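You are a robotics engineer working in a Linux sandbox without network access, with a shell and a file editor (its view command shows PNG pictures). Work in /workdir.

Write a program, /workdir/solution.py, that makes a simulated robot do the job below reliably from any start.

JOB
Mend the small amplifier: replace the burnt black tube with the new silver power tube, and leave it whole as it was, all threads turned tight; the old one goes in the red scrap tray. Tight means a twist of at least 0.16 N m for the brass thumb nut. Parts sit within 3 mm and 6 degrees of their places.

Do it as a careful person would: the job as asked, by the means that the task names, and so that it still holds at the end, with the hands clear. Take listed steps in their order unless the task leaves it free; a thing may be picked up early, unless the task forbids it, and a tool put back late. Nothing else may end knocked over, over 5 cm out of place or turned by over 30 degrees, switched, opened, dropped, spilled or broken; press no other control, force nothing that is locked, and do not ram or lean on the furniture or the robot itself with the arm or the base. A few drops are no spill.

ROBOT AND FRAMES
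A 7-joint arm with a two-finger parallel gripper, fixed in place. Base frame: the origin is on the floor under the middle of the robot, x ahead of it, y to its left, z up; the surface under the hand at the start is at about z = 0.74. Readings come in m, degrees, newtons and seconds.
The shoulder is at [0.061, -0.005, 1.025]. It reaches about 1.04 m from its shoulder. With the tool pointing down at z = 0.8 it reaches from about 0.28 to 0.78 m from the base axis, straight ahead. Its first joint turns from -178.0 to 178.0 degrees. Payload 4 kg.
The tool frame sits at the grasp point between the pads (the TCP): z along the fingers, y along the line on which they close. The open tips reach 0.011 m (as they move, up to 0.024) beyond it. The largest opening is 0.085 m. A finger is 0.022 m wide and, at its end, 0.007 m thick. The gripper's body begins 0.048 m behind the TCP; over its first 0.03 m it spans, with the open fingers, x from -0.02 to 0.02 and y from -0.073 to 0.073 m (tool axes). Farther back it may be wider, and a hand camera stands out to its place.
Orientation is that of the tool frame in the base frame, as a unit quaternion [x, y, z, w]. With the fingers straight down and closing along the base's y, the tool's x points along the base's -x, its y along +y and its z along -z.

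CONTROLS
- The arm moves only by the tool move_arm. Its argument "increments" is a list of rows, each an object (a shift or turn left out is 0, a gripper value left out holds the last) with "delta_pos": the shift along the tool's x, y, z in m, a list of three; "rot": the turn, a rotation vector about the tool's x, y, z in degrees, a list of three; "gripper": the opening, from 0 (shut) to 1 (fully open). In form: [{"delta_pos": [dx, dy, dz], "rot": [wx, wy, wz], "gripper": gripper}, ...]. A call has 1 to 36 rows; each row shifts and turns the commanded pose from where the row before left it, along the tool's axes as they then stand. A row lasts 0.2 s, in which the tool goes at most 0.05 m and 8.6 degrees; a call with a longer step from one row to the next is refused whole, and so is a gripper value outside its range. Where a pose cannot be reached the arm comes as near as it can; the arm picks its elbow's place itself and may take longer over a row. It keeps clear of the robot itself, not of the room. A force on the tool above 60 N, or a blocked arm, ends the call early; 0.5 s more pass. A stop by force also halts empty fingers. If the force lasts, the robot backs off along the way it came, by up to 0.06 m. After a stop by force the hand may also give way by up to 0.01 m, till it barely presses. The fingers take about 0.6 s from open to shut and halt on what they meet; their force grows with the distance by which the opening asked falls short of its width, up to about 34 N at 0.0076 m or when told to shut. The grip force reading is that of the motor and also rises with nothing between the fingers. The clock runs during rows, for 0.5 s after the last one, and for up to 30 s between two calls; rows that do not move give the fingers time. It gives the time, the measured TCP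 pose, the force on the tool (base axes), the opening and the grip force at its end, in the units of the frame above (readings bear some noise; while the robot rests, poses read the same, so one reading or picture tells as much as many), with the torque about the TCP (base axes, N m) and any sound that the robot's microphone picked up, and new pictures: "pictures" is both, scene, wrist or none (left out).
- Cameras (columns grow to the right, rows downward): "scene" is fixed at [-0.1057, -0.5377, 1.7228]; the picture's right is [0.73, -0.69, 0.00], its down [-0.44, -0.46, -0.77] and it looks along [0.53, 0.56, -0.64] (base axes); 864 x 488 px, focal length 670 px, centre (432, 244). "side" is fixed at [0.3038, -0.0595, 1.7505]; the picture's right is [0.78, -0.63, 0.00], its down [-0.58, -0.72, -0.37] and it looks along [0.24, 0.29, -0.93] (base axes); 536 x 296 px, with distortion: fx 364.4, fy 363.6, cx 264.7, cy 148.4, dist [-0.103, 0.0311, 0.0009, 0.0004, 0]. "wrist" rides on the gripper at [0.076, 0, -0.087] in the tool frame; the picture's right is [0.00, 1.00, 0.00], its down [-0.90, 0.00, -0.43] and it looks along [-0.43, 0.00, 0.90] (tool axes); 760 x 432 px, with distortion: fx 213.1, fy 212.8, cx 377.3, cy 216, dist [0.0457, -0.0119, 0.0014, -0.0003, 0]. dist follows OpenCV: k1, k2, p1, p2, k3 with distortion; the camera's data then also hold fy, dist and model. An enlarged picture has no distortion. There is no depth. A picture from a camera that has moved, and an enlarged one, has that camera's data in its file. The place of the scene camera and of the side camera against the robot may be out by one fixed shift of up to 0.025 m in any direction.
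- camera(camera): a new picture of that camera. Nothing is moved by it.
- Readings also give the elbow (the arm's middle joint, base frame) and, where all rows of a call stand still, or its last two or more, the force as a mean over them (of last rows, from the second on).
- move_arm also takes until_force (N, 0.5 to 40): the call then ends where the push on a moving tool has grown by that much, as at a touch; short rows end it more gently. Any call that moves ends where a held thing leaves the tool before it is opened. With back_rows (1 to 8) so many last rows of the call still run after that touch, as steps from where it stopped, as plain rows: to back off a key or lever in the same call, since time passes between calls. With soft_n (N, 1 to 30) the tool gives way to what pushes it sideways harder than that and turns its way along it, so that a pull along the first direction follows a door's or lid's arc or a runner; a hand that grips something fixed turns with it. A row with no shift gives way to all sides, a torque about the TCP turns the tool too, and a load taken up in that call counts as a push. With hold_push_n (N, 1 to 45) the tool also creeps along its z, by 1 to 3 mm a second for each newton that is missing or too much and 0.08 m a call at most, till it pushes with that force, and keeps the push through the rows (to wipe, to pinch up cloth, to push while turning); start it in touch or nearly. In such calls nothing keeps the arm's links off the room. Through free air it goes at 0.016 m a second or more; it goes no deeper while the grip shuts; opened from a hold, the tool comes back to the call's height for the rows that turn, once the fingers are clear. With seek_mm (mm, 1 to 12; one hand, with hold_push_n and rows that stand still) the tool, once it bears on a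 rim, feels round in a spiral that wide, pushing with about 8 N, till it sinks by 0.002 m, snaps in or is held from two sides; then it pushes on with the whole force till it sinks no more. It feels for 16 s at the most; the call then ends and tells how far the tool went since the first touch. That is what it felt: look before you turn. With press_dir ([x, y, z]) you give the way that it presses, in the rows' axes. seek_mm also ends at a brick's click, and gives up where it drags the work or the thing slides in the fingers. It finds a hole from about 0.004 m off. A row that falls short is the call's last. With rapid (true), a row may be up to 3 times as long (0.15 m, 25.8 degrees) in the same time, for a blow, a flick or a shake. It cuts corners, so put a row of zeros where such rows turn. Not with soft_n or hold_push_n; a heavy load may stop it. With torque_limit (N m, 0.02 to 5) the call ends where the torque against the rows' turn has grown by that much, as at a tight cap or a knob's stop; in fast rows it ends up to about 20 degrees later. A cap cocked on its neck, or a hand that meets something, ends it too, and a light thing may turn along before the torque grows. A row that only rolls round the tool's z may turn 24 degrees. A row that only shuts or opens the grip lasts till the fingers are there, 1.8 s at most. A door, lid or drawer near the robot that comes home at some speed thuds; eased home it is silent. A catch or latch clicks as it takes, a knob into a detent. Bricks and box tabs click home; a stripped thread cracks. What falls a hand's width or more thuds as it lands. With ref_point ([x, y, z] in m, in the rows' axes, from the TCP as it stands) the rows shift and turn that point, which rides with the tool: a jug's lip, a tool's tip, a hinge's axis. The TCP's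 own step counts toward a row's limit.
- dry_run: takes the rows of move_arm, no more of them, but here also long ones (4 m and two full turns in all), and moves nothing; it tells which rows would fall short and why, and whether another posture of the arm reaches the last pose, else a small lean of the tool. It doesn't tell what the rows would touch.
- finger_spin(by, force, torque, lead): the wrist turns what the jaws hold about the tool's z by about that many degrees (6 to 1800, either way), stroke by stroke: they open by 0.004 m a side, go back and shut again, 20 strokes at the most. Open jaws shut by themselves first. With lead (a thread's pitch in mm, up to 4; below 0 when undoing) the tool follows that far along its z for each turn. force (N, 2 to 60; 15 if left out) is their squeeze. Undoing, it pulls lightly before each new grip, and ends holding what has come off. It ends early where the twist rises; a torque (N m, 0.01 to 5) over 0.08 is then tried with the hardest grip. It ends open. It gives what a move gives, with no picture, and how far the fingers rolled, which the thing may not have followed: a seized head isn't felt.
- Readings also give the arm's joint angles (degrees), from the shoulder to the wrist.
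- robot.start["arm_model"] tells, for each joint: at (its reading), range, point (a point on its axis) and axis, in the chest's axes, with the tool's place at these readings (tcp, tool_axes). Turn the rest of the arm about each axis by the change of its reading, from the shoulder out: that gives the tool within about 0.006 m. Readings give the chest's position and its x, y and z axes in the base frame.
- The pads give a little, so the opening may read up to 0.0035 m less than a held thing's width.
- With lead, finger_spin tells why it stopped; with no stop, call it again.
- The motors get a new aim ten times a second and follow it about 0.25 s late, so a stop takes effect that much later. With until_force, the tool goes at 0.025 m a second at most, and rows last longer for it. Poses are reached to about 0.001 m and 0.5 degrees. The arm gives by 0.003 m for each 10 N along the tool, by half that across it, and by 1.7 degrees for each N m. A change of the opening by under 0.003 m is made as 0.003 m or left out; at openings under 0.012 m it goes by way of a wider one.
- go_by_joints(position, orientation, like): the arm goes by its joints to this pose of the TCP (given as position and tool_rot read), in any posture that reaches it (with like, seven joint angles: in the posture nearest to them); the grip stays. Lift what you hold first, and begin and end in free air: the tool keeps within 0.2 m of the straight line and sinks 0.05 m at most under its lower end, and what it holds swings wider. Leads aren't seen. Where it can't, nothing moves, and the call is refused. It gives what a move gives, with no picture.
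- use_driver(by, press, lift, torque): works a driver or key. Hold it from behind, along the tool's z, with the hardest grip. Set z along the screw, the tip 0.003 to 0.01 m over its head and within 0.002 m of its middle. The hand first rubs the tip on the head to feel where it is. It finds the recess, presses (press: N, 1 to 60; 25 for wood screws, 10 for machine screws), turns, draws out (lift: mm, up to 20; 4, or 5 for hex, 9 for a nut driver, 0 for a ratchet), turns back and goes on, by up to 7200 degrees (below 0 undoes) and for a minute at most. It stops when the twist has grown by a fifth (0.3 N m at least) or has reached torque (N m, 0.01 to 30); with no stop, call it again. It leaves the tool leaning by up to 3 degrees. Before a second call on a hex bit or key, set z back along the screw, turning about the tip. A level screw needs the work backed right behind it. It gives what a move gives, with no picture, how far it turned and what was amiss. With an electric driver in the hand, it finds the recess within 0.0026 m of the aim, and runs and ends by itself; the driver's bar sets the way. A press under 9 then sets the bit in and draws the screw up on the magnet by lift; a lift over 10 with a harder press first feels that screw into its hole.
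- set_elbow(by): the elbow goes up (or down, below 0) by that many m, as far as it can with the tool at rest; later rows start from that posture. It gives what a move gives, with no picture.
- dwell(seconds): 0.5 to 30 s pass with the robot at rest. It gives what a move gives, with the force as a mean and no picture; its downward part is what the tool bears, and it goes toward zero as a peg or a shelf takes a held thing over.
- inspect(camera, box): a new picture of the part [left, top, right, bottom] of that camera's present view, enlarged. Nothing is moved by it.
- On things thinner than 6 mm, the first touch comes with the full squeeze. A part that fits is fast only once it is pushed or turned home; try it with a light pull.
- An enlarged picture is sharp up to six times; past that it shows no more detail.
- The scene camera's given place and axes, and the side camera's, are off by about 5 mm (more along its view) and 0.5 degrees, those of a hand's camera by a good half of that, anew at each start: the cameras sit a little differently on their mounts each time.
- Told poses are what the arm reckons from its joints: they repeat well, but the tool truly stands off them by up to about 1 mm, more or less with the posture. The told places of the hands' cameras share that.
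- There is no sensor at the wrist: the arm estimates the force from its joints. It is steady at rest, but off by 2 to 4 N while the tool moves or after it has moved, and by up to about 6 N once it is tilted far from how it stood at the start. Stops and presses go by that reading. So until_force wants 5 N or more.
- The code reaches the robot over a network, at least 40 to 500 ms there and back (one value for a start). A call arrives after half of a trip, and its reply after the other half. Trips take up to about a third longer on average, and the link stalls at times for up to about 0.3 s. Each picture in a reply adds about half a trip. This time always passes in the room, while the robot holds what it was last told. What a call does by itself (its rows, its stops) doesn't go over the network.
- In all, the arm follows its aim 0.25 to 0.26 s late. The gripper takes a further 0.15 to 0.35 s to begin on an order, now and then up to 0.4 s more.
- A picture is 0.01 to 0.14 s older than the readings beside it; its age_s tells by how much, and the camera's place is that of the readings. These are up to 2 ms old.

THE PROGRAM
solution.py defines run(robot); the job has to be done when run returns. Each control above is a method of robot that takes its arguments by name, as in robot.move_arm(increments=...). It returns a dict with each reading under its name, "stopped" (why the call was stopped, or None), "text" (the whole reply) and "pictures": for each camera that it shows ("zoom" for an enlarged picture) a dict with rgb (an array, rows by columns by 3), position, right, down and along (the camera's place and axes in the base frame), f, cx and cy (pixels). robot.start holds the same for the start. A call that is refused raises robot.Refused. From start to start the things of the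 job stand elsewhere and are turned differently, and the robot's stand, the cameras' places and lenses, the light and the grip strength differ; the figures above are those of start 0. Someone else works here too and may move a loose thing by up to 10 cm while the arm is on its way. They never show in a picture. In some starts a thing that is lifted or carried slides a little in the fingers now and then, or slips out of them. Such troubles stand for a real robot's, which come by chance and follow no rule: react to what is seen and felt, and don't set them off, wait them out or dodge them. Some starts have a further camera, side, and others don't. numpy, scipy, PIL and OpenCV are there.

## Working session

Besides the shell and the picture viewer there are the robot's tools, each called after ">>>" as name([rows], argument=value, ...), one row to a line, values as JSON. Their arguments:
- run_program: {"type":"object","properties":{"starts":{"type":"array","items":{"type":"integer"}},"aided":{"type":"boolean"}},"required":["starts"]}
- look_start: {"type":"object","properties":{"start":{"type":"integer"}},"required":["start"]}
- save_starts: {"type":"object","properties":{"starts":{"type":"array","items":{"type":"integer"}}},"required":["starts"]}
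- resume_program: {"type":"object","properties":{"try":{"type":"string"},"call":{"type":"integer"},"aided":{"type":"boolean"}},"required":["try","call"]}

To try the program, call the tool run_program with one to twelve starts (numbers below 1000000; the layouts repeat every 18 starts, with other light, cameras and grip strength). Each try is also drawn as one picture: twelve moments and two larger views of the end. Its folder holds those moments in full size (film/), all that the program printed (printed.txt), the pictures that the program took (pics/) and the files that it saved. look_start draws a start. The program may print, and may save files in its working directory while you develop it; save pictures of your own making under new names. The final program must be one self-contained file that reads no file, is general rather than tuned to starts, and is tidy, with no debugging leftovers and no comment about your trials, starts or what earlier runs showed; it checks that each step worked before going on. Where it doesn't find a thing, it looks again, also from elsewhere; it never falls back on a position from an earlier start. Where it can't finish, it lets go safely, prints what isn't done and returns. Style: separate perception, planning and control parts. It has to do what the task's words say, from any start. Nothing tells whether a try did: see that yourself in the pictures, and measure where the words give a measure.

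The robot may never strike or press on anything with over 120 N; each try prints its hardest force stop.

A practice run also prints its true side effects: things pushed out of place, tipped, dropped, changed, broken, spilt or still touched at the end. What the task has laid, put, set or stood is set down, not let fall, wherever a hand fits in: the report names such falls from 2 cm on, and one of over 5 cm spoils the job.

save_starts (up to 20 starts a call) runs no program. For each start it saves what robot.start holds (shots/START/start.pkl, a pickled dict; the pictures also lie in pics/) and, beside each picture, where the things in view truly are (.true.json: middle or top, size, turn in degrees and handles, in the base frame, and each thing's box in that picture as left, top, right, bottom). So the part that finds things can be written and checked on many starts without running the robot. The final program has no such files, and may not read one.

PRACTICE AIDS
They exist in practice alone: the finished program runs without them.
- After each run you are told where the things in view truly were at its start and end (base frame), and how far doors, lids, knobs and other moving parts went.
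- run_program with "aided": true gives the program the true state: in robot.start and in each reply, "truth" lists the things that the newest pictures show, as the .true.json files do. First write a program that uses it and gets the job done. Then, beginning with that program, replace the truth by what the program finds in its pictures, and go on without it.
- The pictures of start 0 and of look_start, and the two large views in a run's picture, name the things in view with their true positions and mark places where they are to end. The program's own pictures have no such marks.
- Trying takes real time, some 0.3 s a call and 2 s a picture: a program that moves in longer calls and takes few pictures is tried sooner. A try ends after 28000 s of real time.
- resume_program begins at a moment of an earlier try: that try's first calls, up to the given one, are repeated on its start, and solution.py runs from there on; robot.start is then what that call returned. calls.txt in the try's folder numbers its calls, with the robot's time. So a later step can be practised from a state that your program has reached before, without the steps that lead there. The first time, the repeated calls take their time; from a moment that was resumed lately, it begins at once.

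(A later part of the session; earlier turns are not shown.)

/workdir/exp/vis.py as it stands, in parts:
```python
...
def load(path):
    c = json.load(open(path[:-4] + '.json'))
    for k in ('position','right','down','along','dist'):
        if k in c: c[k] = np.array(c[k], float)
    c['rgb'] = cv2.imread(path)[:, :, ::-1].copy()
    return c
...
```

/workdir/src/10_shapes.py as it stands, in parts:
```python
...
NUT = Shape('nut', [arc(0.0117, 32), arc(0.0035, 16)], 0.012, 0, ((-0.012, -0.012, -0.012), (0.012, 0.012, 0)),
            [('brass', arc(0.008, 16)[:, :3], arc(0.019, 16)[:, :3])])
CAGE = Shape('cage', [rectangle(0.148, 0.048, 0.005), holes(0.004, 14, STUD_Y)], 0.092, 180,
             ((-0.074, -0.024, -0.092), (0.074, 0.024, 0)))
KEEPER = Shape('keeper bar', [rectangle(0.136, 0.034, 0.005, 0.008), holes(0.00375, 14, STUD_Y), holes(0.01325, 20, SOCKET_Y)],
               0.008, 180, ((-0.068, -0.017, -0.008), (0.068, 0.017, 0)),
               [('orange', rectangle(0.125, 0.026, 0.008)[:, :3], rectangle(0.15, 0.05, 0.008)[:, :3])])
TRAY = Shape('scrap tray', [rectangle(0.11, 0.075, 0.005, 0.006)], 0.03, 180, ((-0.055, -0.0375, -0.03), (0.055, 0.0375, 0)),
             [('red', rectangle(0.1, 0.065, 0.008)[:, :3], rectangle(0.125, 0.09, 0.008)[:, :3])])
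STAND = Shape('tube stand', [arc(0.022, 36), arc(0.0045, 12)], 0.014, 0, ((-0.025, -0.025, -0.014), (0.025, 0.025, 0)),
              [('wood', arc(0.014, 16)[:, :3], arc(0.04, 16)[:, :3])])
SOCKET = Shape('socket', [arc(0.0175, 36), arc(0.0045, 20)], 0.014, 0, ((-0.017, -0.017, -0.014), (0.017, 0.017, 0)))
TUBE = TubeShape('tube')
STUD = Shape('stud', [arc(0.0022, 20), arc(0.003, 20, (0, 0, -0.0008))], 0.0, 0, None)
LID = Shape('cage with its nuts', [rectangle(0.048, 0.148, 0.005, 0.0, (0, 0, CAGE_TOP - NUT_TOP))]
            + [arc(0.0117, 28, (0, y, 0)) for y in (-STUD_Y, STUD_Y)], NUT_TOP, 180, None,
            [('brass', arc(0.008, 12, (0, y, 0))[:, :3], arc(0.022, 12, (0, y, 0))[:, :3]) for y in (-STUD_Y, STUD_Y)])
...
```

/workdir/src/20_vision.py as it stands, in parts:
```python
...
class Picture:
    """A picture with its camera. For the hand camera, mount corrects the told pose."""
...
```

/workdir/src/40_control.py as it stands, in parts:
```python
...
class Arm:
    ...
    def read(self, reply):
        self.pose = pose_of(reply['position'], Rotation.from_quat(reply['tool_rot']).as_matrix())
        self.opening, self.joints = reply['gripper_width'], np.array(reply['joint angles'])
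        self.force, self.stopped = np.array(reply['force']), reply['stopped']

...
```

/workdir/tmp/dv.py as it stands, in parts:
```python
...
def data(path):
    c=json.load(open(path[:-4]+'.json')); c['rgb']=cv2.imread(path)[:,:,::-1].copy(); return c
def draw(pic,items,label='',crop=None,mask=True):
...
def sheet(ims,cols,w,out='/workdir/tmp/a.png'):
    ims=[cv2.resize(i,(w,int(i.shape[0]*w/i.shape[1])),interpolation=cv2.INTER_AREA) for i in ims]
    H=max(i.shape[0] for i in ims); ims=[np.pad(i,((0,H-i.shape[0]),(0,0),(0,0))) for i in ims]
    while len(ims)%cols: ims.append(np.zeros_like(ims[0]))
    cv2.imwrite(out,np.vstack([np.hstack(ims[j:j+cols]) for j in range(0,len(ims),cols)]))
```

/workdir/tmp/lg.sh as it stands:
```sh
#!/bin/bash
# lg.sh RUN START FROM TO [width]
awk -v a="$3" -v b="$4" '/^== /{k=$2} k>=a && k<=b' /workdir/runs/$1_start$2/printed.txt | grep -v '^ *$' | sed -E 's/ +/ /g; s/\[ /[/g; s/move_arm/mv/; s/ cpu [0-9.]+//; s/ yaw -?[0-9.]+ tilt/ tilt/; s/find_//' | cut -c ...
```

```bash
cd /workdir; tmp/lg.sh 010 6 9 14 175 | sed -E 's/STOP stopped in row ([0-9]+).*/STOP\1/'
```

```text
== 9 fit the silver tube (after call 120)
 [121] mv 19 t=357 p=[-164.4 -184.1 69. ] h=75.8 l=34.8 w=44.9 F=[2. 0.1 2.1] Tz=0.14 j=[1 40 32 120 39 22 -116] 
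 [122] set_elbow 0 {'by': 0.3} t=359 p=[-163.9 -184.3 69.1] h=75.7 l=34.8 w=44.9 F=[-0.6 -0.4 2.1] Tz=0.07 j=[-13 37 11 119 59 32 -135] 
 TEXT out of reach, approached as far as the arm can: row 1
 <123> near tube s=1.19 [-168. -227.8 16.5] yaw 79.2 el 0.0 moved [2.4 -6. 0.5 0. 0. 3.4] TRUE d=[1.3 0.1 0.6] tilt 92
 [124] mv 4 t=361 p=[-159.6 -184. 69.6] h=79.4 l=35.1 w=44.9 F=[1. -0.2 1.2] Tz=0.1 j=[-13 37 11 120 63 31 -136] 
 <125> near tube s=1.15 [-168. -227.8 16.3] yaw 79.1 el 0.0 moved [-0. -0.1 -0.2 0. 0. -0. ] TRUE d=[1.4 0.1 0.4] tilt 92
 [126] mv 1 t=362 p=[-158.8 -183.3 63.3] h=79.2 l=35.1 w=44.9 F=[0.4 1.1 3.1] Tz=0.23 j=[-12 38 11 120 64 30 -138] 
 [127] mv 1 t=363 p=[-159.9 -182.8 61.4] h=78.8 l=35.2 w=44.9 F=[1. 0.2 1.4] Tz=0.13 j=[-12 38 11 120 64 30 -138] 
 [128] mv 7 {'until_force': 9} t=365 p=[-160.1 -182.8 30. ] h=78.7 l=35.1 w=44.9 F=[1.3 0.2 1.5] Tz=-0.07 j=[-10 43 15 121 69 26 -145] 
 [129] mv 1 t=365 p=[-159.5 -183.4 29. ] h=79.2 l=34.6 w=44.9 F=[0.5 0.4 1. ] Tz=0.15 j=[-10 43 15 121 70 25 -146] 
 [130] mv 1 t=367 p=[-158.6 -183.4 29.1] h=79.3 l=34.6 w=28.7 F=[0.7 -1.1 0.4] Tz=0.14 j=[-10 43 15 121 70 25 -145] 
 [131] mv 2 {'until_force': 18} t=368 p=[-159. -183.8 39.5] h=79.2 l=34.6 w=28.7 F=[1.4 0.6 1.2] Tz=-0.07 j=[-11 41 14 121 68 26 -143] 
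 <132> in_fingers tube s=1.17 [-167.3 -227.6 26.3] yaw 78.8 el 1.4 moved [0.6 0. -0.4 0. -1.4 -0.4] TRUE d=[2.2 0.3 1.2] tilt 91
 [133] mv 20 t=374 p=[-1.2 -38.3 220. ] h=90.0 l=-54.0 w=28.7 F=[1.7 0. 2. ] Tz=0.21 j=[-57 60 -43 58 -10 96 -64] 
 [134] set_elbow 0 {'by': 0.3} t=376 p=[-1.1 -38. 220. ] h=90.1 l=-53.9 w=28.7 F=[-0.2 -0.9 -0.1] Tz=0.25 j=[-47 55 -14 58 -30 101 -50] 
 TEXT out of reach, approached as far as the arm can: row 1
 <135> near socket s=0.22 [0.8 -27.3 64. ] yaw -0.5 el 0.0 moved [0.8 -1.3 -0. 0. 0. 0. ]
 <136> in_fingers tube s=0.88 [-0. -25.1 173.9] yaw 146.2 el 89.4 moved [-1.2 -0.6 -0.9 0. 0.2 0.4] TRUE d=[1.1 -0.6 -0.5] tilt 3
 [137] mv 1 t=378 p=[-0.4 -39.4 219.3] h=90.0 l=-54.3 w=28.7 F=[1.2 0. 0.5] Tz=0.24 j=[-47 55 -14 58 -30 101 -51] 
 [138] mv 10 {'until_force': 8} t=380 p=[-0.5 -38.9 170.2] h=90.1 l=-54.2 w=28.7 F=[0.9 -0.5 0.3] Tz=0.22 j=[-47 58 -14 60 -29 97 -47] 
 <139> near socket s=0.22 [0.8 -28.4 64. ] yaw -0.5 el 0.0 moved [0.8 -2.3 -0. 0. 0. 0. ]
 <140> in_fingers tube s=0.72 [0.9 -25.7 124.2] yaw -79.5 el 89.6 moved [0.1 -0.7 -0. 0. -0.4 -0.1] TRUE d=[1.3 -0.6 -0.2] tilt 2
 [141] mv 1 t=382 p=[-1.1 -39.9 169.8] h=90.1 l=-54.2 w=28.7 F=[2.3 -0.3 0.1] Tz=0.38 j=[-47 58 -14 60 -29 97 -47] 
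 [142] mv 8 {'until_force': 8} t=385 p=[-1.3 -39. 129.3] h=90.0 l=-54.3 w=28.7 F=[2. -0.8 0.8] Tz=0.52 j=[-47 62 -13 61 -28 93 -44] 
 <143> in_fingers tube s=0.62 [-0.7 -25.3 84. ] yaw -95.4 el 89.3 moved [0.7 0.8 -0.4 0. -0.2 0.1] TRUE d=[0.7 -0.4 -0.4] tilt 2
 [144] mv 1 t=386 p=[-0.5 -39.3 127.6] h=90.1 l=-53.5 w=28.7 F=[2.5 -0.1 0. ] Tz=0.36 j=[-46 61 -13 62 -28 93 -44] 
 [145] mv 1 t=387 p=[-0.3 -39. 126. ] h=90.1 l=-53.5 w=28.7 F=[2.4 0. 0.9] Tz=0.46 j=[-46 61 -13 62 -28 93 -44] 
 [146] mv 1 t=388 p=[-0.4 -39. 124.7] h=90.1 l=-53.5 w=28.7 F=[2. 0.8 1.5] Tz=0.37 j=[-46 61 -13 62 -28 92 -44] 
 [147] mv 6 {'until_force': 6} t=390 p=[-0.8 -38.9 119.8] h=90.1 l=-53.6 w=28.7 F=[1.1 -0.9 0.8] Tz=0.1 j=[-46 62 -13 62 -28 92 -44] 
 <148> in_fingers tube s=0.56 [-0.3 -25.3 73.7] yaw 117.7 el 89.9 moved [-0.7 0.2 -0.5 0. 0.1 -0.1] TRUE d=[1. 0.1 -0.7] tilt 3
 [149] mv 22 {'until_force': 27} t=396 p=[-0.2 -39.2 109.3] h=89.8 l=-54.2 w=28.7 F=[0.5 -0.5 22.6] Tz=0.34 j=[-46 63 -12 61 -28 92 -43] HEARD snap
 <150> in_fingers tube s=0.64 [0.2 -23.4 63.2] yaw -88.3 el 85.9 moved [-0.1 -0.1 -1.7 0. -3.6 0.1] TRUE d=[0.6 -0.2 -0.2] tilt 2
 [151] mv 1 t=398 p=[-0.2 -39.2 109.3] h=89.8 l=-54.2 w=28.7 F=[0.8 -0.5 20.9] Tz=0.34 j=[-46 63 -12 61 -28 92 -43] 
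 [152] mv 1 t=399 p=[-0.1 -39.5 109.2] h=89.9 l=-54.2 w=38.3 F=[1.2 0.5 0.7] Tz=-0.01 j=[-46 63 -12 61 -28 92 -44] 
== 10 put back the keeper bar (after call 152)
 [153] mv 20 t=404 p=[-61.9 -15.1 136.4] h=174.9 l=-28.4 w=50.5 F=[2.2 -0.8 2.3] Tz=0.02 j=[-25 48 -19 72 16 89 0] 
put back the keeper bar: the arm was stopped: it fell short
 [154] dwell 0 t=406 p=[-62. -15.4 136.5] h=174.7 l=-28.4 w=50.5 F=[2.5 -0.6 2.3] Tz=0.05 j=[-25 48 -19 72 16 89 0] 
 [155] mv 23 t=411 p=[-130.7 10.1 65.4] h=-89.7 l=0.3 w=50.5 F=[0.9 -0.3 1.6] Tz=0.22 j=[-50 38 -45 119 42 40 68] 
 [156] set_elbow 0 {'by': 0.3} t=413 p=[-130.6 9.8 66. ] h=-89.7 l=0.2 w=50.5 F=[-1.3 0.4 1. ] Tz=0.08 j=[-36 31 -24 119 22 33 86] 
 TEXT out of reach, approached as far as the arm can: row 1
 <157> near keeper bar s=1.36 [-129.9 9.1 7.8] yaw -90.1 el 0.0 moved [0.9 0.1 -0.2 0. 0. -0.1] TRUE d=[1.2 0.2 -0.1] tilt 0
 [158] mv 1 t=414 p=[-129.6 9.3 58.2] h=-90.4 l=-0.0 w=50.5 F=[1. -1.5 0.8] Tz=0.24 j=[-35 32 -23 120 23 31 85] 
 [159] mv 1 t=415 p=[-129.8 9.1 57.7] h=-89.8 l=0.2 w=50.5 F=[1.2 0.3 2.2] Tz=0.12 j=[-36 32 -23 120 23 31 86] 
 [160] mv 7 {'until_force': 9} t=417 p=[-129.3 8.5 24.8] h=-89.8 l=0.3 w=50.5 F=[-0.2 -1.5 1.9] Tz=0.01 j=[-33 37 -19 121 26 26 83] 
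 [161] mv 1 t=418 p=[-130.3 9.5 25.1] h=-90.3 l=-0.3 w=50.5 F=[1.7 -1.4 -0.1] Tz=0.0 j=[-32 36 -18 121 27 25 82] 
 [162] mv 1 t=419 p=[-130.1 9.4 25.2] h=-90.3 l=-0.5 w=33.7 F=[1.6 -1.4 -0.1] Tz=0.0 j=[-32 36 -18 121 27 25 82] 
 [163] mv 2 {'until_force': 18} t=420 p=[-130.4 9.3 35.2] h=-90.3 l=-0.3 w=33.7 F=[1.5 0. -1.1] Tz=-0.02 j=[-33 35 -20 121 26 27 82] 
 <164> in_fingers keeper bar s=1.37 [-130.5 9.1 17.9] yaw -89.9 el -0.1 moved [-0.2 -0.2 0. 0. 0.1 0.4] TRUE d=[1.5 0.3 0. ] tilt 0
 [165] mv 13 t=425 p=[-75.6 -53.6 201.8] h=-90.3 l=-0.6 w=33.7 F=[-1.1 1.1 1.1] Tz=0.06 j=[-44 25 -29 95 14 61 100] 
 <166> near stud s=0.42 [-0.1 58.5 153. ] yaw -0.0 el 0.0 moved [-0.1 0.5 0. 0. 0. -0. ]
 <167> near stud s=0.58 [0.8 -57.6 153. ] yaw -0.0 el 0.0 moved [0.8 0.4 -0. 0. 0. -0. ]
 [168] mv 9 t=428 p=[0.2 1.3 194.7] h=-90.4 l=-0.8 w=33.7 F=[0.6 -0.8 1.1] Tz=0.11 j=[-32 32 -28 86 17 65 90] 
 <169> in_fingers keeper bar s=1.18 [0.2 1.1 177.2] yaw -89.8 el 0.6 moved [-0.2 0. -0.2 0. -0.2 0.1] TRUE d=[1.7 0.5 0.3] tilt 0
 [170] mv 1 t=431 p=[-0.9 -0.1 186.6] h=-90.7 l=-0.2 w=33.7 F=[0.8 -0.6 1.1] Tz=0.18 j=[-32 33 -28 86 17 64 90] 
 [171] mv 1 {'until_force': 8} t=431 p=[-0.6 0.2 186. ] h=-90.7 l=-0.3 w=33.7 F=[1.6 -1.1 1.9] Tz=0.13 j=[-32 33 -28 86 17 64 90] 
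 <172> in_fingers keeper bar s=1.20 [-0.8 0.4 167.9] yaw -90.2 el 0.2 moved [-0.2 0.1 -0.6 0. -0. -0. ] TRUE d=[1.7 0.9 0.1] tilt 0
 [173] mv 1 t=433 p=[-0. -0.3 184.2] h=-90.7 l=0.2 w=33.7 F=[1.5 -0.3 0.9] Tz=0.01 j=[-32 33 -28 86 16 64 90] 
 [174] mv 1 t=434 p=[-0.2 0. 184.4] h=-90.2 l=-0.6 w=33.7 F=[-0.3 -1.8 1.5] Tz=-0.18 j=[-32 33 -28 87 17 63 90] 
 [175] mv 1 t=435 p=[0.7 -0.2 181.5] h=-90.7 l=-0.2 w=33.7 F=[1.4 -1.2 1.5] Tz=0.09 j=[-32 34 -28 86 17 64 90] 
 [176] mv 1 t=436 p=[0.1 -1.2 180.7] h=-90.7 l=0.1 w=33.7 F=[0.4 -0.5 2.9] Tz=0.02 j=[-32 33 -28 86 17 63 90] 
 [177] mv 1 t=436 p=[0.2 -0.3 185.1] h=-90.2 l=-0.2 w=33.7 F=[0. -1.5 -1.3] Tz=0.07 j=[-32 33 -28 87 17 63 91] 
 [178] mv 1 t=437 p=[0.1 0.3 183.4] h=-90.7 l=-0.2 w=33.7 F=[0.9 -1.4 1. ] Tz=-0.19 j=[-32 33 -28 86 17 64 90] 
 [179] mv 1 t=438 p=[-0.1 -0.9 182. ] h=-90.4 l=0.0 w=33.7 F=[1.5 0.1 1.9] Tz=0.09 j=[-32 33 -28 86 17 63 91] 
 [180] mv 1 t=439 p=[0.4 0.1 181.1] h=-90.2 l=-0.1 w=33.7 F=[0.3 0. 1.3] Tz=0.17 j=[-32 33 -28 86 17 63 90] 
 [181] mv 1 t=440 p=[-0.1 0.1 185.9] h=-90.7 l=-0.4 w=33.7 F=[0.7 -0.1 -0.1] Tz=-0.09 j=[-32 33 -28 87 17 63 90] 
 [182] mv 1 t=440 p=[0.1 -0.9 183.1] h=-90.7 l=-0.1 w=33.7 F=[1.1 -0.1 0.9] Tz=0.0 j=[-32 33 -28 86 17 64 90] 
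 [183] mv 1 t=441 p=[0.6 0. 181.8] h=-90.2 l=-0.1 w=33.7 F=[0. -1.2 0.7] Tz=0.03 j=[-32 33 -28 86 17 63 90] 
 [184] mv 1 t=442 p=[-1. -0.5 180.6] h=-90.7 l=-0.1 w=33.7 F=[0.9 -0.1 -0.6] Tz=0.0 j=[-32 33 -28 87 17 63 90] 
 [185] mv 6 {'until_force': 6} t=444 p=[-0.3 -0.5 174.8] h=-90.7 l=-0.1 w=33.7 F=[0.1 -0.4 1.3] Tz=0.02 j=[-32 34 -28 87 17 62 90] 
 <186> in_fingers keeper bar s=1.28 [-0.6 -0.7 156.9] yaw -90.2 el 0.0 moved [0.5 -0.1 0.2 0. -0.1 -0. ] TRUE d=[1. -0.2 0. ] tilt 0
 [187] mv 14 {'until_force': 9} t=449 p=[0.1 -0.6 153.3] h=-90.7 l=-0.4 w=33.3 F=[1.1 0.3 2.2] Tz=0.0 j=[-31 35 -27 89 18 59 89] STOP14
 <188> in_fingers keeper bar s=1.15 [-0.1 -0.8 135.4] yaw -90.2 el 0.5 moved [-0.1 -0. 0. -0. -0.1 -0. ] TRUE d=[1.5 -0.4 -0.4] tilt 0
 [189] mv 1 t=451 p=[-0.8 -1.2 153.6] h=-90.7 l=-0.4 w=47.2 F=[1.8 -0.7 2.7] Tz=-0.03 j=[-31 35 -27 89 18 59 89] 
== 11 put back the cage (after call 189)
 [190] mv 18 t=456 p=[-129.7 169.5 132.1] h=-90.7 l=-0.1 w=64.0 F=[1.2 -1.1 0.9] Tz=-0.06 j=[-16 22 -30 118 16 43 66] 
 [191] set_elbow 0 {'by': 0.3} t=457 p=[-129.4 169.7 131.7] h=-90.7 l=-0.1 w=64.0 F=[3.1 -1.6 2.1] Tz=-0.13 j=[-7 20 -18 118 9 42 73] 
 TEXT out of reach, approached as far as the arm can: row 1
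 <192> near cage s=0.76 [-129. 170.7 91.4] yaw -90.4 el 0.0 moved [-0.1 0.3 -0.6 0. 0. 0. ] TRUE d=[1.1 0.2 -0.5] tilt 0
 [193] mv 1 t=458 p=[-129.1 171.3 125.4] h=-90.0 l=-0.1 w=64.0 F=[0.6 -1.3 2.5] Tz=-0.12 j=[-7 21 -18 119 10 41 73] 
 [194] mv 1 t=459 p=[-128.7 170.1 122.9] h=-90.7 l=0.0 w=64.0 F=[0.7 0.9 1.6] Tz=0.1 j=[-7 21 -18 119 10 40 72] 
 [195] mv 7 {'until_force': 9} t=461 p=[-129.1 170.4 90.8] h=-90.5 l=0.0 w=64.0 F=[1.3 -0.4 2.5] Tz=0.06 j=[-5 25 -16 121 12 34 70] 
 [196] mv 1 t=462 p=[-128.4 171.2 91.9] h=-90.7 l=0.0 w=64.0 F=[0.7 0.2 2.3] Tz=0.11 j=[-5 25 -16 121 12 34 70] 
 [197] mv 1 t=464 p=[-128.5 171.1 92.1] h=-90.2 l=0.0 w=47.9 F=[0.4 -1.2 3.1] Tz=0.16 j=[-5 25 -16 121 12 34 70] 
 [198] mv 2 {'until_force': 18} t=465 p=[-128.5 171.3 102.4] h=-90.2 l=-0.0 w=47.9 F=[0.7 -1. -1.2] Tz=0.13 j=[-6 23 -17 121 11 36 71] 
 <199> in_fingers cage s=0.82 [-128.2 170.8 102.1] yaw -90.0 el 0.6 moved [0.1 0.3 0.3 0. -0.6 0.2] TRUE d=[2. 0.8 0.3] tilt 0
 [200] mv 19 t=470 p=[-74.8 -55.1 285.4] h=-90.2 l=-0.1 w=47.9 F=[0.4 1.1 -1.1] Tz=0.02 j=[-34 19 -13 85 4 75 110] 
 <201> near stud s=0.61 [0.1 58.3 153. ] yaw -0.0 el 0.0 moved [0.1 0.3 -0. 0. 0. -0. ]
 <202> near stud s=0.77 [-0.8 -57.8 153. ] yaw -0.0 el 0.0 moved [-0.8 0.2 -0. 0. 0. -0. ]
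 [203] mv 9 t=473 p=[0.1 0.7 261.8] h=-89.8 l=0.4 w=47.9 F=[1.2 -1.3 -0.9] Tz=0.13 j=[-24 27 -14 78 6 74 99] 
 <204> in_fingers cage s=0.82 [-0.4 0.7 261.4] yaw -89.6 el 0.2 moved [-0.5 -0.8 -0.1 -0. -0.1 0. ] TRUE d=[0.9 0.2 0.5] tilt 1
 [205] mv 1 t=475 p=[0.7 0.2 253.8] h=-90.4 l=0.6 w=47.9 F=[0.2 -0.1 0.4] Tz=-0.12 j=[-24 28 -14 79 6 74 99] 
 [206] mv 19 {'until_force': 8} t=479 p=[0.5 -0.8 162. ] h=-90.3 l=0.6 w=47.9 F=[1. -0.8 -0.3] Tz=-0.07 j=[-23 33 -12 88 7 59 99] 
 <207> in_fingers cage s=0.82 [0.3 -0.6 161.4] yaw -90.2 el 0.1 moved [-0.2 0.3 -0.3 -0. -0.1 -0.1] TRUE d=[1.2 0. -0.5] tilt 1
 [208] mv 1 t=481 p=[-0.6 -0.5 161.5] h=-90.3 l=1.1 w=47.9 F=[1.9 0.2 0.6] Tz=0.05 j=[-23 32 -12 89 6 59 99] 
 [209] mv 1 t=482 p=[0.9 0.3 160.8] h=-90.3 l=0.4 w=47.9 F=[1.4 -0.6 -1.3] Tz=-0.04 j=[-22 32 -12 89 7 58 98] 
 [210] mv 1 t=482 p=[0.3 -0.4 158.8] h=-89.8 l=0.7 w=47.9 F=[1.3 0.3 -1.5] Tz=0.17 j=[-23 33 -12 88 7 59 99] 
 [211] mv 1 t=483 p=[-0.8 -0.5 157.4] h=-90.3 l=1.1 w=47.9 F=[1.4 -0.6 -0.4] Tz=0.02 j=[-23 33 -12 89 6 58 99] 
 [212] mv 1 t=484 p=[0.9 0.4 160.6] h=-89.8 l=0.4 w=47.9 F=[0.5 -0.1 -1.9] Tz=0.04 j=[-22 32 -12 89 7 58 99] 
 [213] mv 1 t=485 p=[0.2 -0.4 160.4] h=-90.3 l=0.6 w=47.9 F=[0.7 1.7 -1.1] Tz=0.12 j=[-23 33 -12 88 7 59 99] 
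 [214] mv 1 t=485 p=[-0.1 -0.5 158.9] h=-90.3 l=0.7 w=47.9 F=[0.4 0.8 -0.3] Tz=0.06 j=[-23 32 -12 89 6 58 99] 
 [215] mv 1 t=486 p=[0.6 -0.2 157. ] h=-89.8 l=1.1 w=47.9 F=[0.1 -0.7 -1.1] Tz=0.07 j=[-23 33 -12 89 6 58 99] 
 [216] mv 1 t=487 p=[-0.1 0.2 161.9] h=-90.3 l=0.4 w=47.9 F=[1.1 -0.5 -2.2] Tz=0.01 j=[-23 32 -12 89 7 58 98] 
 [217] mv 1 t=488 p=[-0.2 -0.7 160.3] h=-89.8 l=0.7 w=47.9 F=[1.1 -1.4 0.1] Tz=-0.07 j=[-23 33 -12 88 7 59 99] 
 [218] mv 1 t=488 p=[0.1 0.3 158.3] h=-90.3 l=0.6 w=47.9 F=[1.9 -0.4 0.7] Tz=0.05 j=[-23 33 -12 89 7 59 99] 
 [219] mv 1 t=489 p=[0.6 0.2 156.8] h=-90.3 l=0.9 w=47.9 F=[-0.2 -1.5 -1.7] Tz=0.1 j=[-23 33 -12 89 6 57 99] 
 [220] mv 6 {'until_force': 6} t=491 p=[1. 0.1 151.2] h=-90.3 l=0.9 w=47.9 F=[3.1 0.3 0.1] Tz=-0.04 j=[-23 33 -12 90 7 57 99] 
 <221> in_fingers cage s=0.80 [0.8 -0.2 150.4] yaw -90.2 el -0.3 moved [0.4 -0.1 -0.2 -0. 0.2 0.1] TRUE d=[1.2 -0.2 -0.5] tilt 1
 [222] mv 8 {'until_force': 9} t=494 p=[0.6 -0. 142.8] h=-90.6 l=0.5 w=47.9 F=[1.5 -0.6 0.1] Tz=0.11 j=[-23 34 -12 90 7 55 98] STOP8
 <223> in_fingers cage s=0.74 [1. -0. 142.2] yaw -90.3 el 0.3 moved [-0.2 0.6 0.2 0. -0.2 0.1] TRUE d=[1.5 -0.6 0.3] tilt 0
 [224] mv 1 t=496 p=[0.8 0.2 142.6] h=-90.0 l=0.9 w=62.4 F=[2. -0.4 0.9] Tz=0.04 j=[-23 34 -12 91 7 55 99] 
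== 12 tighten the right nut (after call 224)
 [225] mv 20 t=502 p=[-24. 70.6 189.7] h=-175.2 l=1.3 w=40.3 F=[2.1 -0.3 1.8] Tz=-0.01 j=[-2 24 6 96 -3 58 15] 
 [226] mv 20 t=507 p=[-48.5 150.2 66. ] h=89.9 l=-0.2 w=40.3 F=[0.6 -1.1 1.9] Tz=0.13 j=[20 35 24 109 -22 39 -71] 
 <227> near nut s=1.36 [-50.2 148.7 11.5] yaw -90.0 el 0.0 moved [0.8 -0.1 -0.5 0. 0. -0. ] TRUE d=[1.8 1. -0.3] tilt 0
 [228] mv 1 t=508 p=[-51.2 148.8 59.6] h=89.9 l=0.2 w=40.3 F=[1.6 -0.2 2.8] Tz=0.07 j=[20 35 24 110 -22 38 -71] 
 [229] mv 1 t=509 p=[-48.7 148.7 58.6] h=90.2 l=-0.1 w=40.3 F=[1.1 -1. 1.5] Tz=-0.03 j=[19 36 24 109 -22 38 -70] 
 [230] mv 7 {'until_force': 9} t=511 p=[-49.2 148.6 26.4] h=90.2 l=-0.1 w=40.3 F=[1. 0.1 2.4] Tz=0.21 j=[17 39 21 111 -25 33 -68] 
 [231] mv 1 t=512 p=[-50.3 149.4 26.2] h=90.2 l=-0.1 w=40.3 F=[0.6 -1.3 1.3] Tz=0.13 j=[18 39 21 111 -25 33 -68] 
 [232] mv 1 t=513 p=[-50.4 149.1 26.3] h=89.7 l=-0.2 w=23.8 F=[1.5 -0.6 1.2] Tz=0.04 j=[18 39 21 111 -25 33 -69] 
 [233] mv 2 {'until_force': 18} t=514 p=[-50.2 148.3 36.5] h=89.7 l=-0.2 w=23.8 F=[0.5 -1. -0.2] Tz=0.09 j=[18 38 22 110 -24 35 -69] 
 <234> in_fingers nut s=1.31 [-50. 148.9 21.6] yaw 89.7 el -0.5 moved [1.2 -0.1 -0.3 0.1 0.5 -0. ] TRUE d=[1. 1.2 -0.3] tilt 1
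 [235] mv 20 t=519 p=[-26.5 51.2 194. ] h=174.0 l=-0.1 w=23.8 F=[-0.2 0.8 0.7] Tz=0.05 j=[-2 25 9 94 -4 60 8] 
 [236] mv 20 t=523 p=[-0.1 -57.5 204. ] h=-91.6 l=-0.7 w=23.8 F=[0. 0.4 0.3] Tz=0.07 j=[-27 32 -10 81 6 67 104] 
 <237> near stud s=0.70 [0. -59. 153.] yaw -0.0 el 0.0 moved [0. -1. -0. 0. 0. 0.]
 [238] mv 2 t=525 p=[0.2 -59. 187.2] h=-91.6 l=-0.7 w=23.8 F=[0.9 -1.5 2.7] Tz=0.09 j=[-27 33 -10 82 6 64 104] 
 <239> in_fingers nut s=1.34 [0.1 -58.5 171.1] yaw -91.6 el 0.5 moved [-1.3 0.1 -1.2 0. -0.4 -0. ] TRUE d=[0.7 -1.8 -1.8] tilt 0
 [240] mv 1 t=526 p=[-0.1 -59.4 187.4] h=-91.6 l=-0.2 w=23.8 F=[2.4 -0.8 1. ] Tz=0.1 j=[-27 32 -10 83 6 64 104] 
 [241] mv 1 t=527 p=[-0.3 -59.5 185.1] h=-91.6 l=-0.1 w=23.8 F=[0.4 0.3 2.1] Tz=0.13 j=[-27 33 -10 83 6 64 104] 
 [242] mv 1 t=527 p=[0.2 -60.2 184.2] h=-91.1 l=-0.2 w=23.8 F=[-0.6 0. 2.4] Tz=0.0 j=[-27 33 -10 83 6 64 105] 
 [243] mv 1 t=528 p=[0.1 -59.8 182.5] h=-91.6 l=-0.1 w=23.8 F=[1. -1.6 0.8] Tz=0.13 j=[-27 33 -10 83 6 63 104] 
 [244] mv 6 {'until_force': 6} t=530 p=[-0.2 -59.8 178.1] h=-91.6 l=-0.2 w=23.8 F=[1. -1. 1.1] Tz=0.02 j=[-27 33 -10 83 6 63 104] 
 <245> in_fingers nut s=1.31 [-0.2 -59.3 161.8] yaw -91.6 el -0.1 moved [0.1 -0. -0.1 0.1 0.1 -0. ] TRUE d=[1.4 -1.5 -2. ] tilt 1
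 [246] mv 5 {'until_force': 5} t=532 p=[-0.1 -60.2 174.3] h=-91.6 l=-0.2 w=23.8 F=[0.8 -1.7 1.5] Tz=0.08 j=[-27 33 -10 84 6 62 104] STOP5
 [247] mv 29 t=538 p=[0.2 -58.3 173.4] h=48.2 l=-0.3 w=23.8 F=[-0.4 -2.3 -1.8] Tz=-0.05 j=[5 38 44 86 -28 67 -86] 
 [248] mv 1 t=539 p=[0.5 -57.9 174.7] h=48.2 l=-0.3 w=33.3 F=[1.9 -1.8 0. ] Tz=-0.08 j=[5 38 44 86 -28 67 -86] 
 [249] mv 22 t=547 p=[-1.6 -59.5 174.1] h=48.0 l=0.4 w=24.1 F=[-6. -2.7 0.4] Tz=0.09 j=[18 60 89 86 -59 90 -63] 
 [250] mv 22 t=555 p=[-0.8 -58.8 172.5] h=47.7 l=0.4 w=23.8 F=[-3.5 -1.9 0.2] Tz=0.12 j=[18 60 89 86 -59 90 -64] 
 [251] mv 22 t=564 p=[-1. -58.9 172. ] h=47.9 l=0.4 w=23.8 F=[-4.6 -0.9 0.5] Tz=-0.11 j=[18 60 89 86 -59 90 -64] 
 [252] mv 22 t=572 p=[-1.2 -58.7 171.1] h=48.0 l=0.1 w=24.1 F=[-5.7 -1.2 1.1] Tz=0.25 j=[19 60 88 87 -59 90 -63] 
 [253] mv 22 t=581 p=[-1. -58.7 169.9] h=48.0 l=0.2 w=23.1 F=[-5.6 -2.1 1.9] Tz=-0.03 j=[18 60 88 86 -59 90 -63] 
 [254] mv 22 t=589 p=[-0.7 -58.5 168.6] h=47.9 l=0.2 w=23.8 F=[-4.3 -2.3 1.9] Tz=0.02 j=[18 60 88 86 -59 90 -64] 
 [255] mv 22 t=598 p=[-1.2 -58.6 167.7] h=48.0 l=-0.0 w=24.1 F=[-4.2 -0.6 1. ] Tz=0.01 j=[18 60 88 87 -60 89 -63] 
 [256] mv 22 t=606 p=[-1.2 -58.5 166.3] h=48.0 l=0.0 w=23.1 F=[-3.5 -2.9 1.1] Tz=0.14 j=[18 60 88 87 -60 89 -63] 
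 [257] mv 7 t=609 p=[0.3 -58. 166.1] h=158.7 l=0.0 w=34.0 F=[1.2 0.5 1.4] Tz=0.01 j=[-17 33 5 85 -3 61 2] 
 [258] finger_sp 0 {'by': 540, 'torque': 0.27} t=638 p=[-0.3 -58.1 166.5] h=99.9 l=-0.1 w=36.0 F=[1.3 -0.6 1.2] Tz=0.01 j=[-8 34 20 85 -13 62 -47] STOP the twist at the wrist 
 clock: 638.4 ['fingers rolled: 233.0']
 [259] mv 2 t=639 p=[-0.7 -57.8 191.8] h=99.9 l=-0.2 w=36.0 F=[2.3 -0.6 1.1] Tz=-0.06 j=[-8 32 20 83 -12 65 -48] 
== 13 tighten the left nut (after call 259)
 [260] mv 20 t=644 p=[4.2 48.9 191.1] h=-172.7 l=-0.1 w=39.9 F=[0.8 0.4 1. ] Tz=-0.02 j=[-9 29 -1 88 1 62 15] 
 [261] mv 19 t=649 p=[8.9 149.9 66.8] h=-89.8 l=0.2 w=39.9 F=[0.9 0. 1.4] Tz=0.1 j=[-9 41 -19 96 17 45 72] 
 <262> near nut s=0.81 [10.7 149.9 10.2] yaw -90.0 el 0.0 moved [-0.3 0.9 -1.8 0. 0. -0. ] TRUE d=[1.8 -0.3 -1.7] tilt 0
 [263] mv 1 t=650 p=[11. 149.9 59.6] h=-89.8 l=-0.2 w=39.9 F=[0. -0.4 1.3] Tz=0.02 j=[-9 42 -19 96 18 45 72] 
 [264] mv 1 t=651 p=[10.8 148.9 56.2] h=-90.3 l=-0.1 w=39.9 F=[0.9 -1.1 1.3] Tz=-0.17 j=[-9 42 -18 97 18 43 71] 
 [265] mv 7 {'until_force': 9} t=653 p=[10.8 149.8 24.1] h=-90.3 l=-0.1 w=39.9 F=[0.8 0.8 2.3] Tz=0.1 j=[-8 45 -17 98 19 39 70] 
 [266] mv 1 t=653 p=[11. 149.5 25.1] h=-89.8 l=0.3 w=39.9 F=[1.2 -0.3 1.5] Tz=0.04 j=[-8 45 -18 97 19 39 71] 
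 [267] mv 1 t=654 p=[11. 149.5 24.9] h=-89.8 l=0.3 w=24.1 F=[1.3 -0.3 1.5] Tz=0.04 j=[-8 45 -18 97 19 39 71] 
 [268] mv 2 {'until_force': 18} t=656 p=[10.6 149.3 35.3] h=-89.8 l=0.3 w=24.1 F=[-0.4 -0.2 -0.3] Tz=0.25 j=[-9 44 -18 97 19 41 71] 
 <269> in_fingers nut s=1.29 [10.6 149.5 20.9] yaw -89.8 el 0.2 moved [0.2 0. 0.5 0. -0.2 0. ] TRUE d=[1.6 -0.8 -1. ] tilt 0
 [270] mv 14 t=659 p=[0.5 57.3 204. ] h=-78.5 l=0.7 w=24.1 F=[0.9 0.9 1. ] Tz=0.1 j=[-25 30 -26 86 13 66 98] 
 <271> near stud s=0.64 [1.4 58.4 153. ] yaw -0.0 el 0.0 moved [1.4 0.4 0. 0. 0. 0. ]
 [272] mv 2 t=661 p=[1.6 57.4 186.6] h=-78.5 l=0.5 w=24.1 F=[0.3 -0.6 1.8] Tz=-0.04 j=[-25 31 -26 88 14 63 97] 
 <273> in_fingers nut s=1.15 [2. 57.4 172.3] yaw -78.5 el -0.3 moved [0.3 0.4 0.1 0.1 0.3 -0. ] TRUE d=[1.7 -0.9 -1.6] tilt 0
 [274] mv 1 t=662 p=[0.7 58.2 185.6] h=-78.4 l=0.4 w=24.1 F=[1.3 0.5 2.4] Tz=0.07 j=[-24 31 -26 88 14 63 97] 
 [275] mv 1 t=663 p=[1.9 59.3 184.6] h=-78.5 l=0.4 w=24.1 F=[0.4 0.1 1.1] Tz=0.01 j=[-24 32 -26 88 14 63 97] 
 [276] mv 1 t=664 p=[0.8 57.8 182.3] h=-77.9 l=0.1 w=24.1 F=[2. 0.9 1.4] Tz=0.08 j=[-24 31 -26 89 15 62 97] 
 [277] mv 1 t=664 p=[1.6 58.6 180.7] h=-78.5 l=0.1 w=24.1 F=[1.2 -0.2 0.6] Tz=0.03 j=[-24 32 -25 88 15 62 96] 
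 [278] mv 1 t=665 p=[0.6 58.5 185.1] h=-78.4 l=0.5 w=24.1 F=[0.9 0.3 1.3] Tz=0.02 j=[-24 31 -26 88 14 63 97] 
 [279] mv 1 t=666 p=[0.7 58.5 183.8] h=-78.5 l=0.1 w=24.1 F=[0.3 0.4 0.3] Tz=0.02 j=[-24 31 -26 89 15 62 97] 
 [280] mv 1 t=666 p=[1.5 58.1 182.3] h=-78.5 l=0.1 w=24.1 F=[0.8 0.9 1.3] Tz=0.02 j=[-24 32 -25 88 15 63 96] 
 [281] mv 1 t=667 p=[1. 58.6 181. ] h=-78.5 l=0.4 w=24.1 F=[0.1 0.5 0.2] Tz=-0.02 j=[-24 32 -26 89 14 62 97] 
 [282] mv 6 {'until_force': 6} t=669 p=[1.2 58.4 177.7] h=-78.5 l=0.3 w=24.1 F=[1.1 0.8 5.4] Tz=0.03 j=[-24 32 -25 89 15 61 97] 
 <283> in_fingers nut s=1.22 [1.2 58.4 163.2] yaw -78.5 el -0.2 moved [-0.2 -0.3 -0.1 -0. 0.2 0. ] TRUE d=[2. -0.8 -1.6] tilt 0
 [284] mv 5 {'until_force': 5} t=671 p=[1.1 58.4 177.7] h=-78.5 l=0.4 w=24.1 F=[1.2 0.3 3.1] Tz=0.05 j=[-24 32 -26 89 15 62 97] STOP4
 [285] mv 29 t=677 p=[2.1 58.8 177.5] h=61.7 l=-0.1 w=24.1 F=[1.3 -0.2 1.1] Tz=-0.02 j=[11 31 29 91 -16 61 -95] 
 [286] mv 1 t=678 p=[2.1 58.7 177.5] h=61.7 l=-0.1 w=33.7 F=[1.3 -0.3 1.4] Tz=-0.01 j=[11 31 29 91 -16 61 -95] 
tighten the left nut: row 2 steps farther than a row can; nothing moved
 [288] dwell 0 t=680 p=[2.1 58.7 177.5] h=61.7 l=-0.1 w=33.7 F=[1.3 -0.3 1.4] Tz=-0.02 j=[11 31 29 91 -16 61 -95] 
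 [289] mv 25 t=686 p=[2.6 58.9 198.8] h=171.7 l=-0.1 w=36.3 F=[1.5 -0.9 0.7] Tz=-0.02 j=[-5 28 3 88 -1 63 1] 
 [290] mv 1 t=686 p=[1.1 58.3 191.5] h=171.6 l=-0.1 w=36.3 F=[0.8 -0.1 2.8] Tz=-0.03 j=[-5 28 3 89 -1 62 1] 
 [291] mv 4 {'until_force': 9} t=688 p=[1.5 58.1 173.4] h=171.6 l=-0.2 w=36.3 F=[1.3 -0.1 1.5] Tz=-0.02 j=[-6 29 3 90 -1 59 1] 
 [292] mv 1 t=689 p=[1.3 58.1 173.4] h=171.6 l=0.1 w=36.3 F=[1.9 -0.1 1.4] Tz=0.12 j=[-6 29 2 91 -2 59 1] 
 [293] finger_sp 0 {'by': 540, 'torque': 0.27} t=725 p=[0.8 57.5 171.9] h=-8.8 l=-0.5 w=35.3 F=[0.9 -0.4 1.8] Tz=0.19 j=[23 36 51 93 -31 65 -152] 
 clock: 725.2 ['fingers rolled: 540.0']
 [294] finger_sp 0 {'by': 540, 'torque': 0.27} t=770 p=[0.8 57.6 170.5] h=-8.9 l=-0.6 w=35.3 F=[0.4 -0.3 -0.3] Tz=0.19 j=[24 36 52 93 -30 65 -153] 
 clock: 770.5 ['fingers rolled: 540.0']
tighten the left nut: the left nut does not get tight
 [295] dwell 0 t=772 p=[0.8 57.6 170.5] h=-8.9 l=-0.6 w=35.3 F=[0.4 -0.3 -0.3] Tz=0.19 j=[24 36 52 93 -30 65 -153] 
 [296] mv 20 t=776 p=[-0.4 57. 197.1] h=-63.4 l=-0.4 w=35.3 F=[0.9 0.1 1.1] Tz=0.1 j=[30 77 118 91 -75 117 -175] 
 TEXT out of reach, approached as far as the arm can: row 14 (row 14: joint 6, 7 at its end (1 is at the shoulder); short by 0.001 m and 5.0 degrees)
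tighten the left nut: the arm was stopped: it fell short
 [297] dwell 0 t=777 p=[-0.3 56.9 197.1] h=-63.4 l=-0.4 w=35.3 F=[0.9 0.1 1.1] Tz=0.1 j=[30 77 118 91 -75 117 -175] 
 [298] mv 28 t=779 p=[-1.7 56.7 197. ] h=-63.9 l=-0.4 w=35.3 F=[0.8 1.3 1.6] Tz=0.02 j=[30 77 118 91 -75 117 -175] 
 TEXT out of reach, approached as far as the arm can: row 3 (row 3: joint 6, 7 at its end (1 is at the shoulder); short by 0.002 m and 5.0 degrees)
tighten the left nut: the arm was stopped: it fell short
 [299] dwell 0 t=780 p=[-1.7 56.7 196.9] h=-63.9 l=-0.3 w=35.3 F=[0.8 1.3 1.5] Tz=0.03 j=[30 77 118 91 -75 117 -175] 
SUMMARY ['10:the arm was stopped: it fell short', '13:the left nut does not get tight', '13:the arm was stopped: it fell short', '13:the arm was stopped: it fell short', 'GAVE
```

```bash
cd /workdir; cat >> tmp/dv.py <<'E'
SH={s.name:s for s in (NUT,CAGE,KEEPER,TRAY,STAND,SOCKET,TUBE,STUD,LID)}
def runlog(run):
    d=f'/workdir/runs/{run}'; L=pickle.load(open(glob.glob(d+'/**/log.pkl',recursive=True)[0],'rb'))
    pics=sorted(f for f in glob.glob(d+'/pics/*.png') if not f.split('/')[-1].startswith('000'))
    ns=[int(l.split()[0]) for l in open(d+'/calls.txt') if l.split() and l.split()[0].isdigit() and l.split()[-1] in('inspect','camera')]
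    L['pic']=dict(zip(ns[-len(pics):],pics)); return L
def evpic(L,e): return Picture(data(L['pic'][e['n']]),e['mount'],e['opening'])
def evdraw(L,e,crop=1.6,extra=()):
    return draw(evpic(L,e),[(SH[e['shape']],e['pose'])]+list(extra),f"{e['n']} {e['shape']} {e['score']:.2f}",crop)
E
cat > tmp/ov.py <<'E'
# ov.py COLS W CROP run:n,n ... | run:shape
exec(open('/workdir/tmp/dv.py').read())
ims=[]
for a in sys.argv[4:]:
    run,sel=a.split(':'); L=runlog(run)
    for e in L['events']:
        if e['pose'] is not None and (str(e['n']) in sel.split(',') or e['shape']==sel): ims.append(evdraw(L,e,float(sys.argv[3])))
sheet(ims,int(sys.argv[1]),int(sys.argv[2]))
E
python3 tmp/ov.py 5 320 2.2 010_start6:38,227,239,262,273,283,166,167,201,202,237,271,135,143,111
```

```text
(no output)
```

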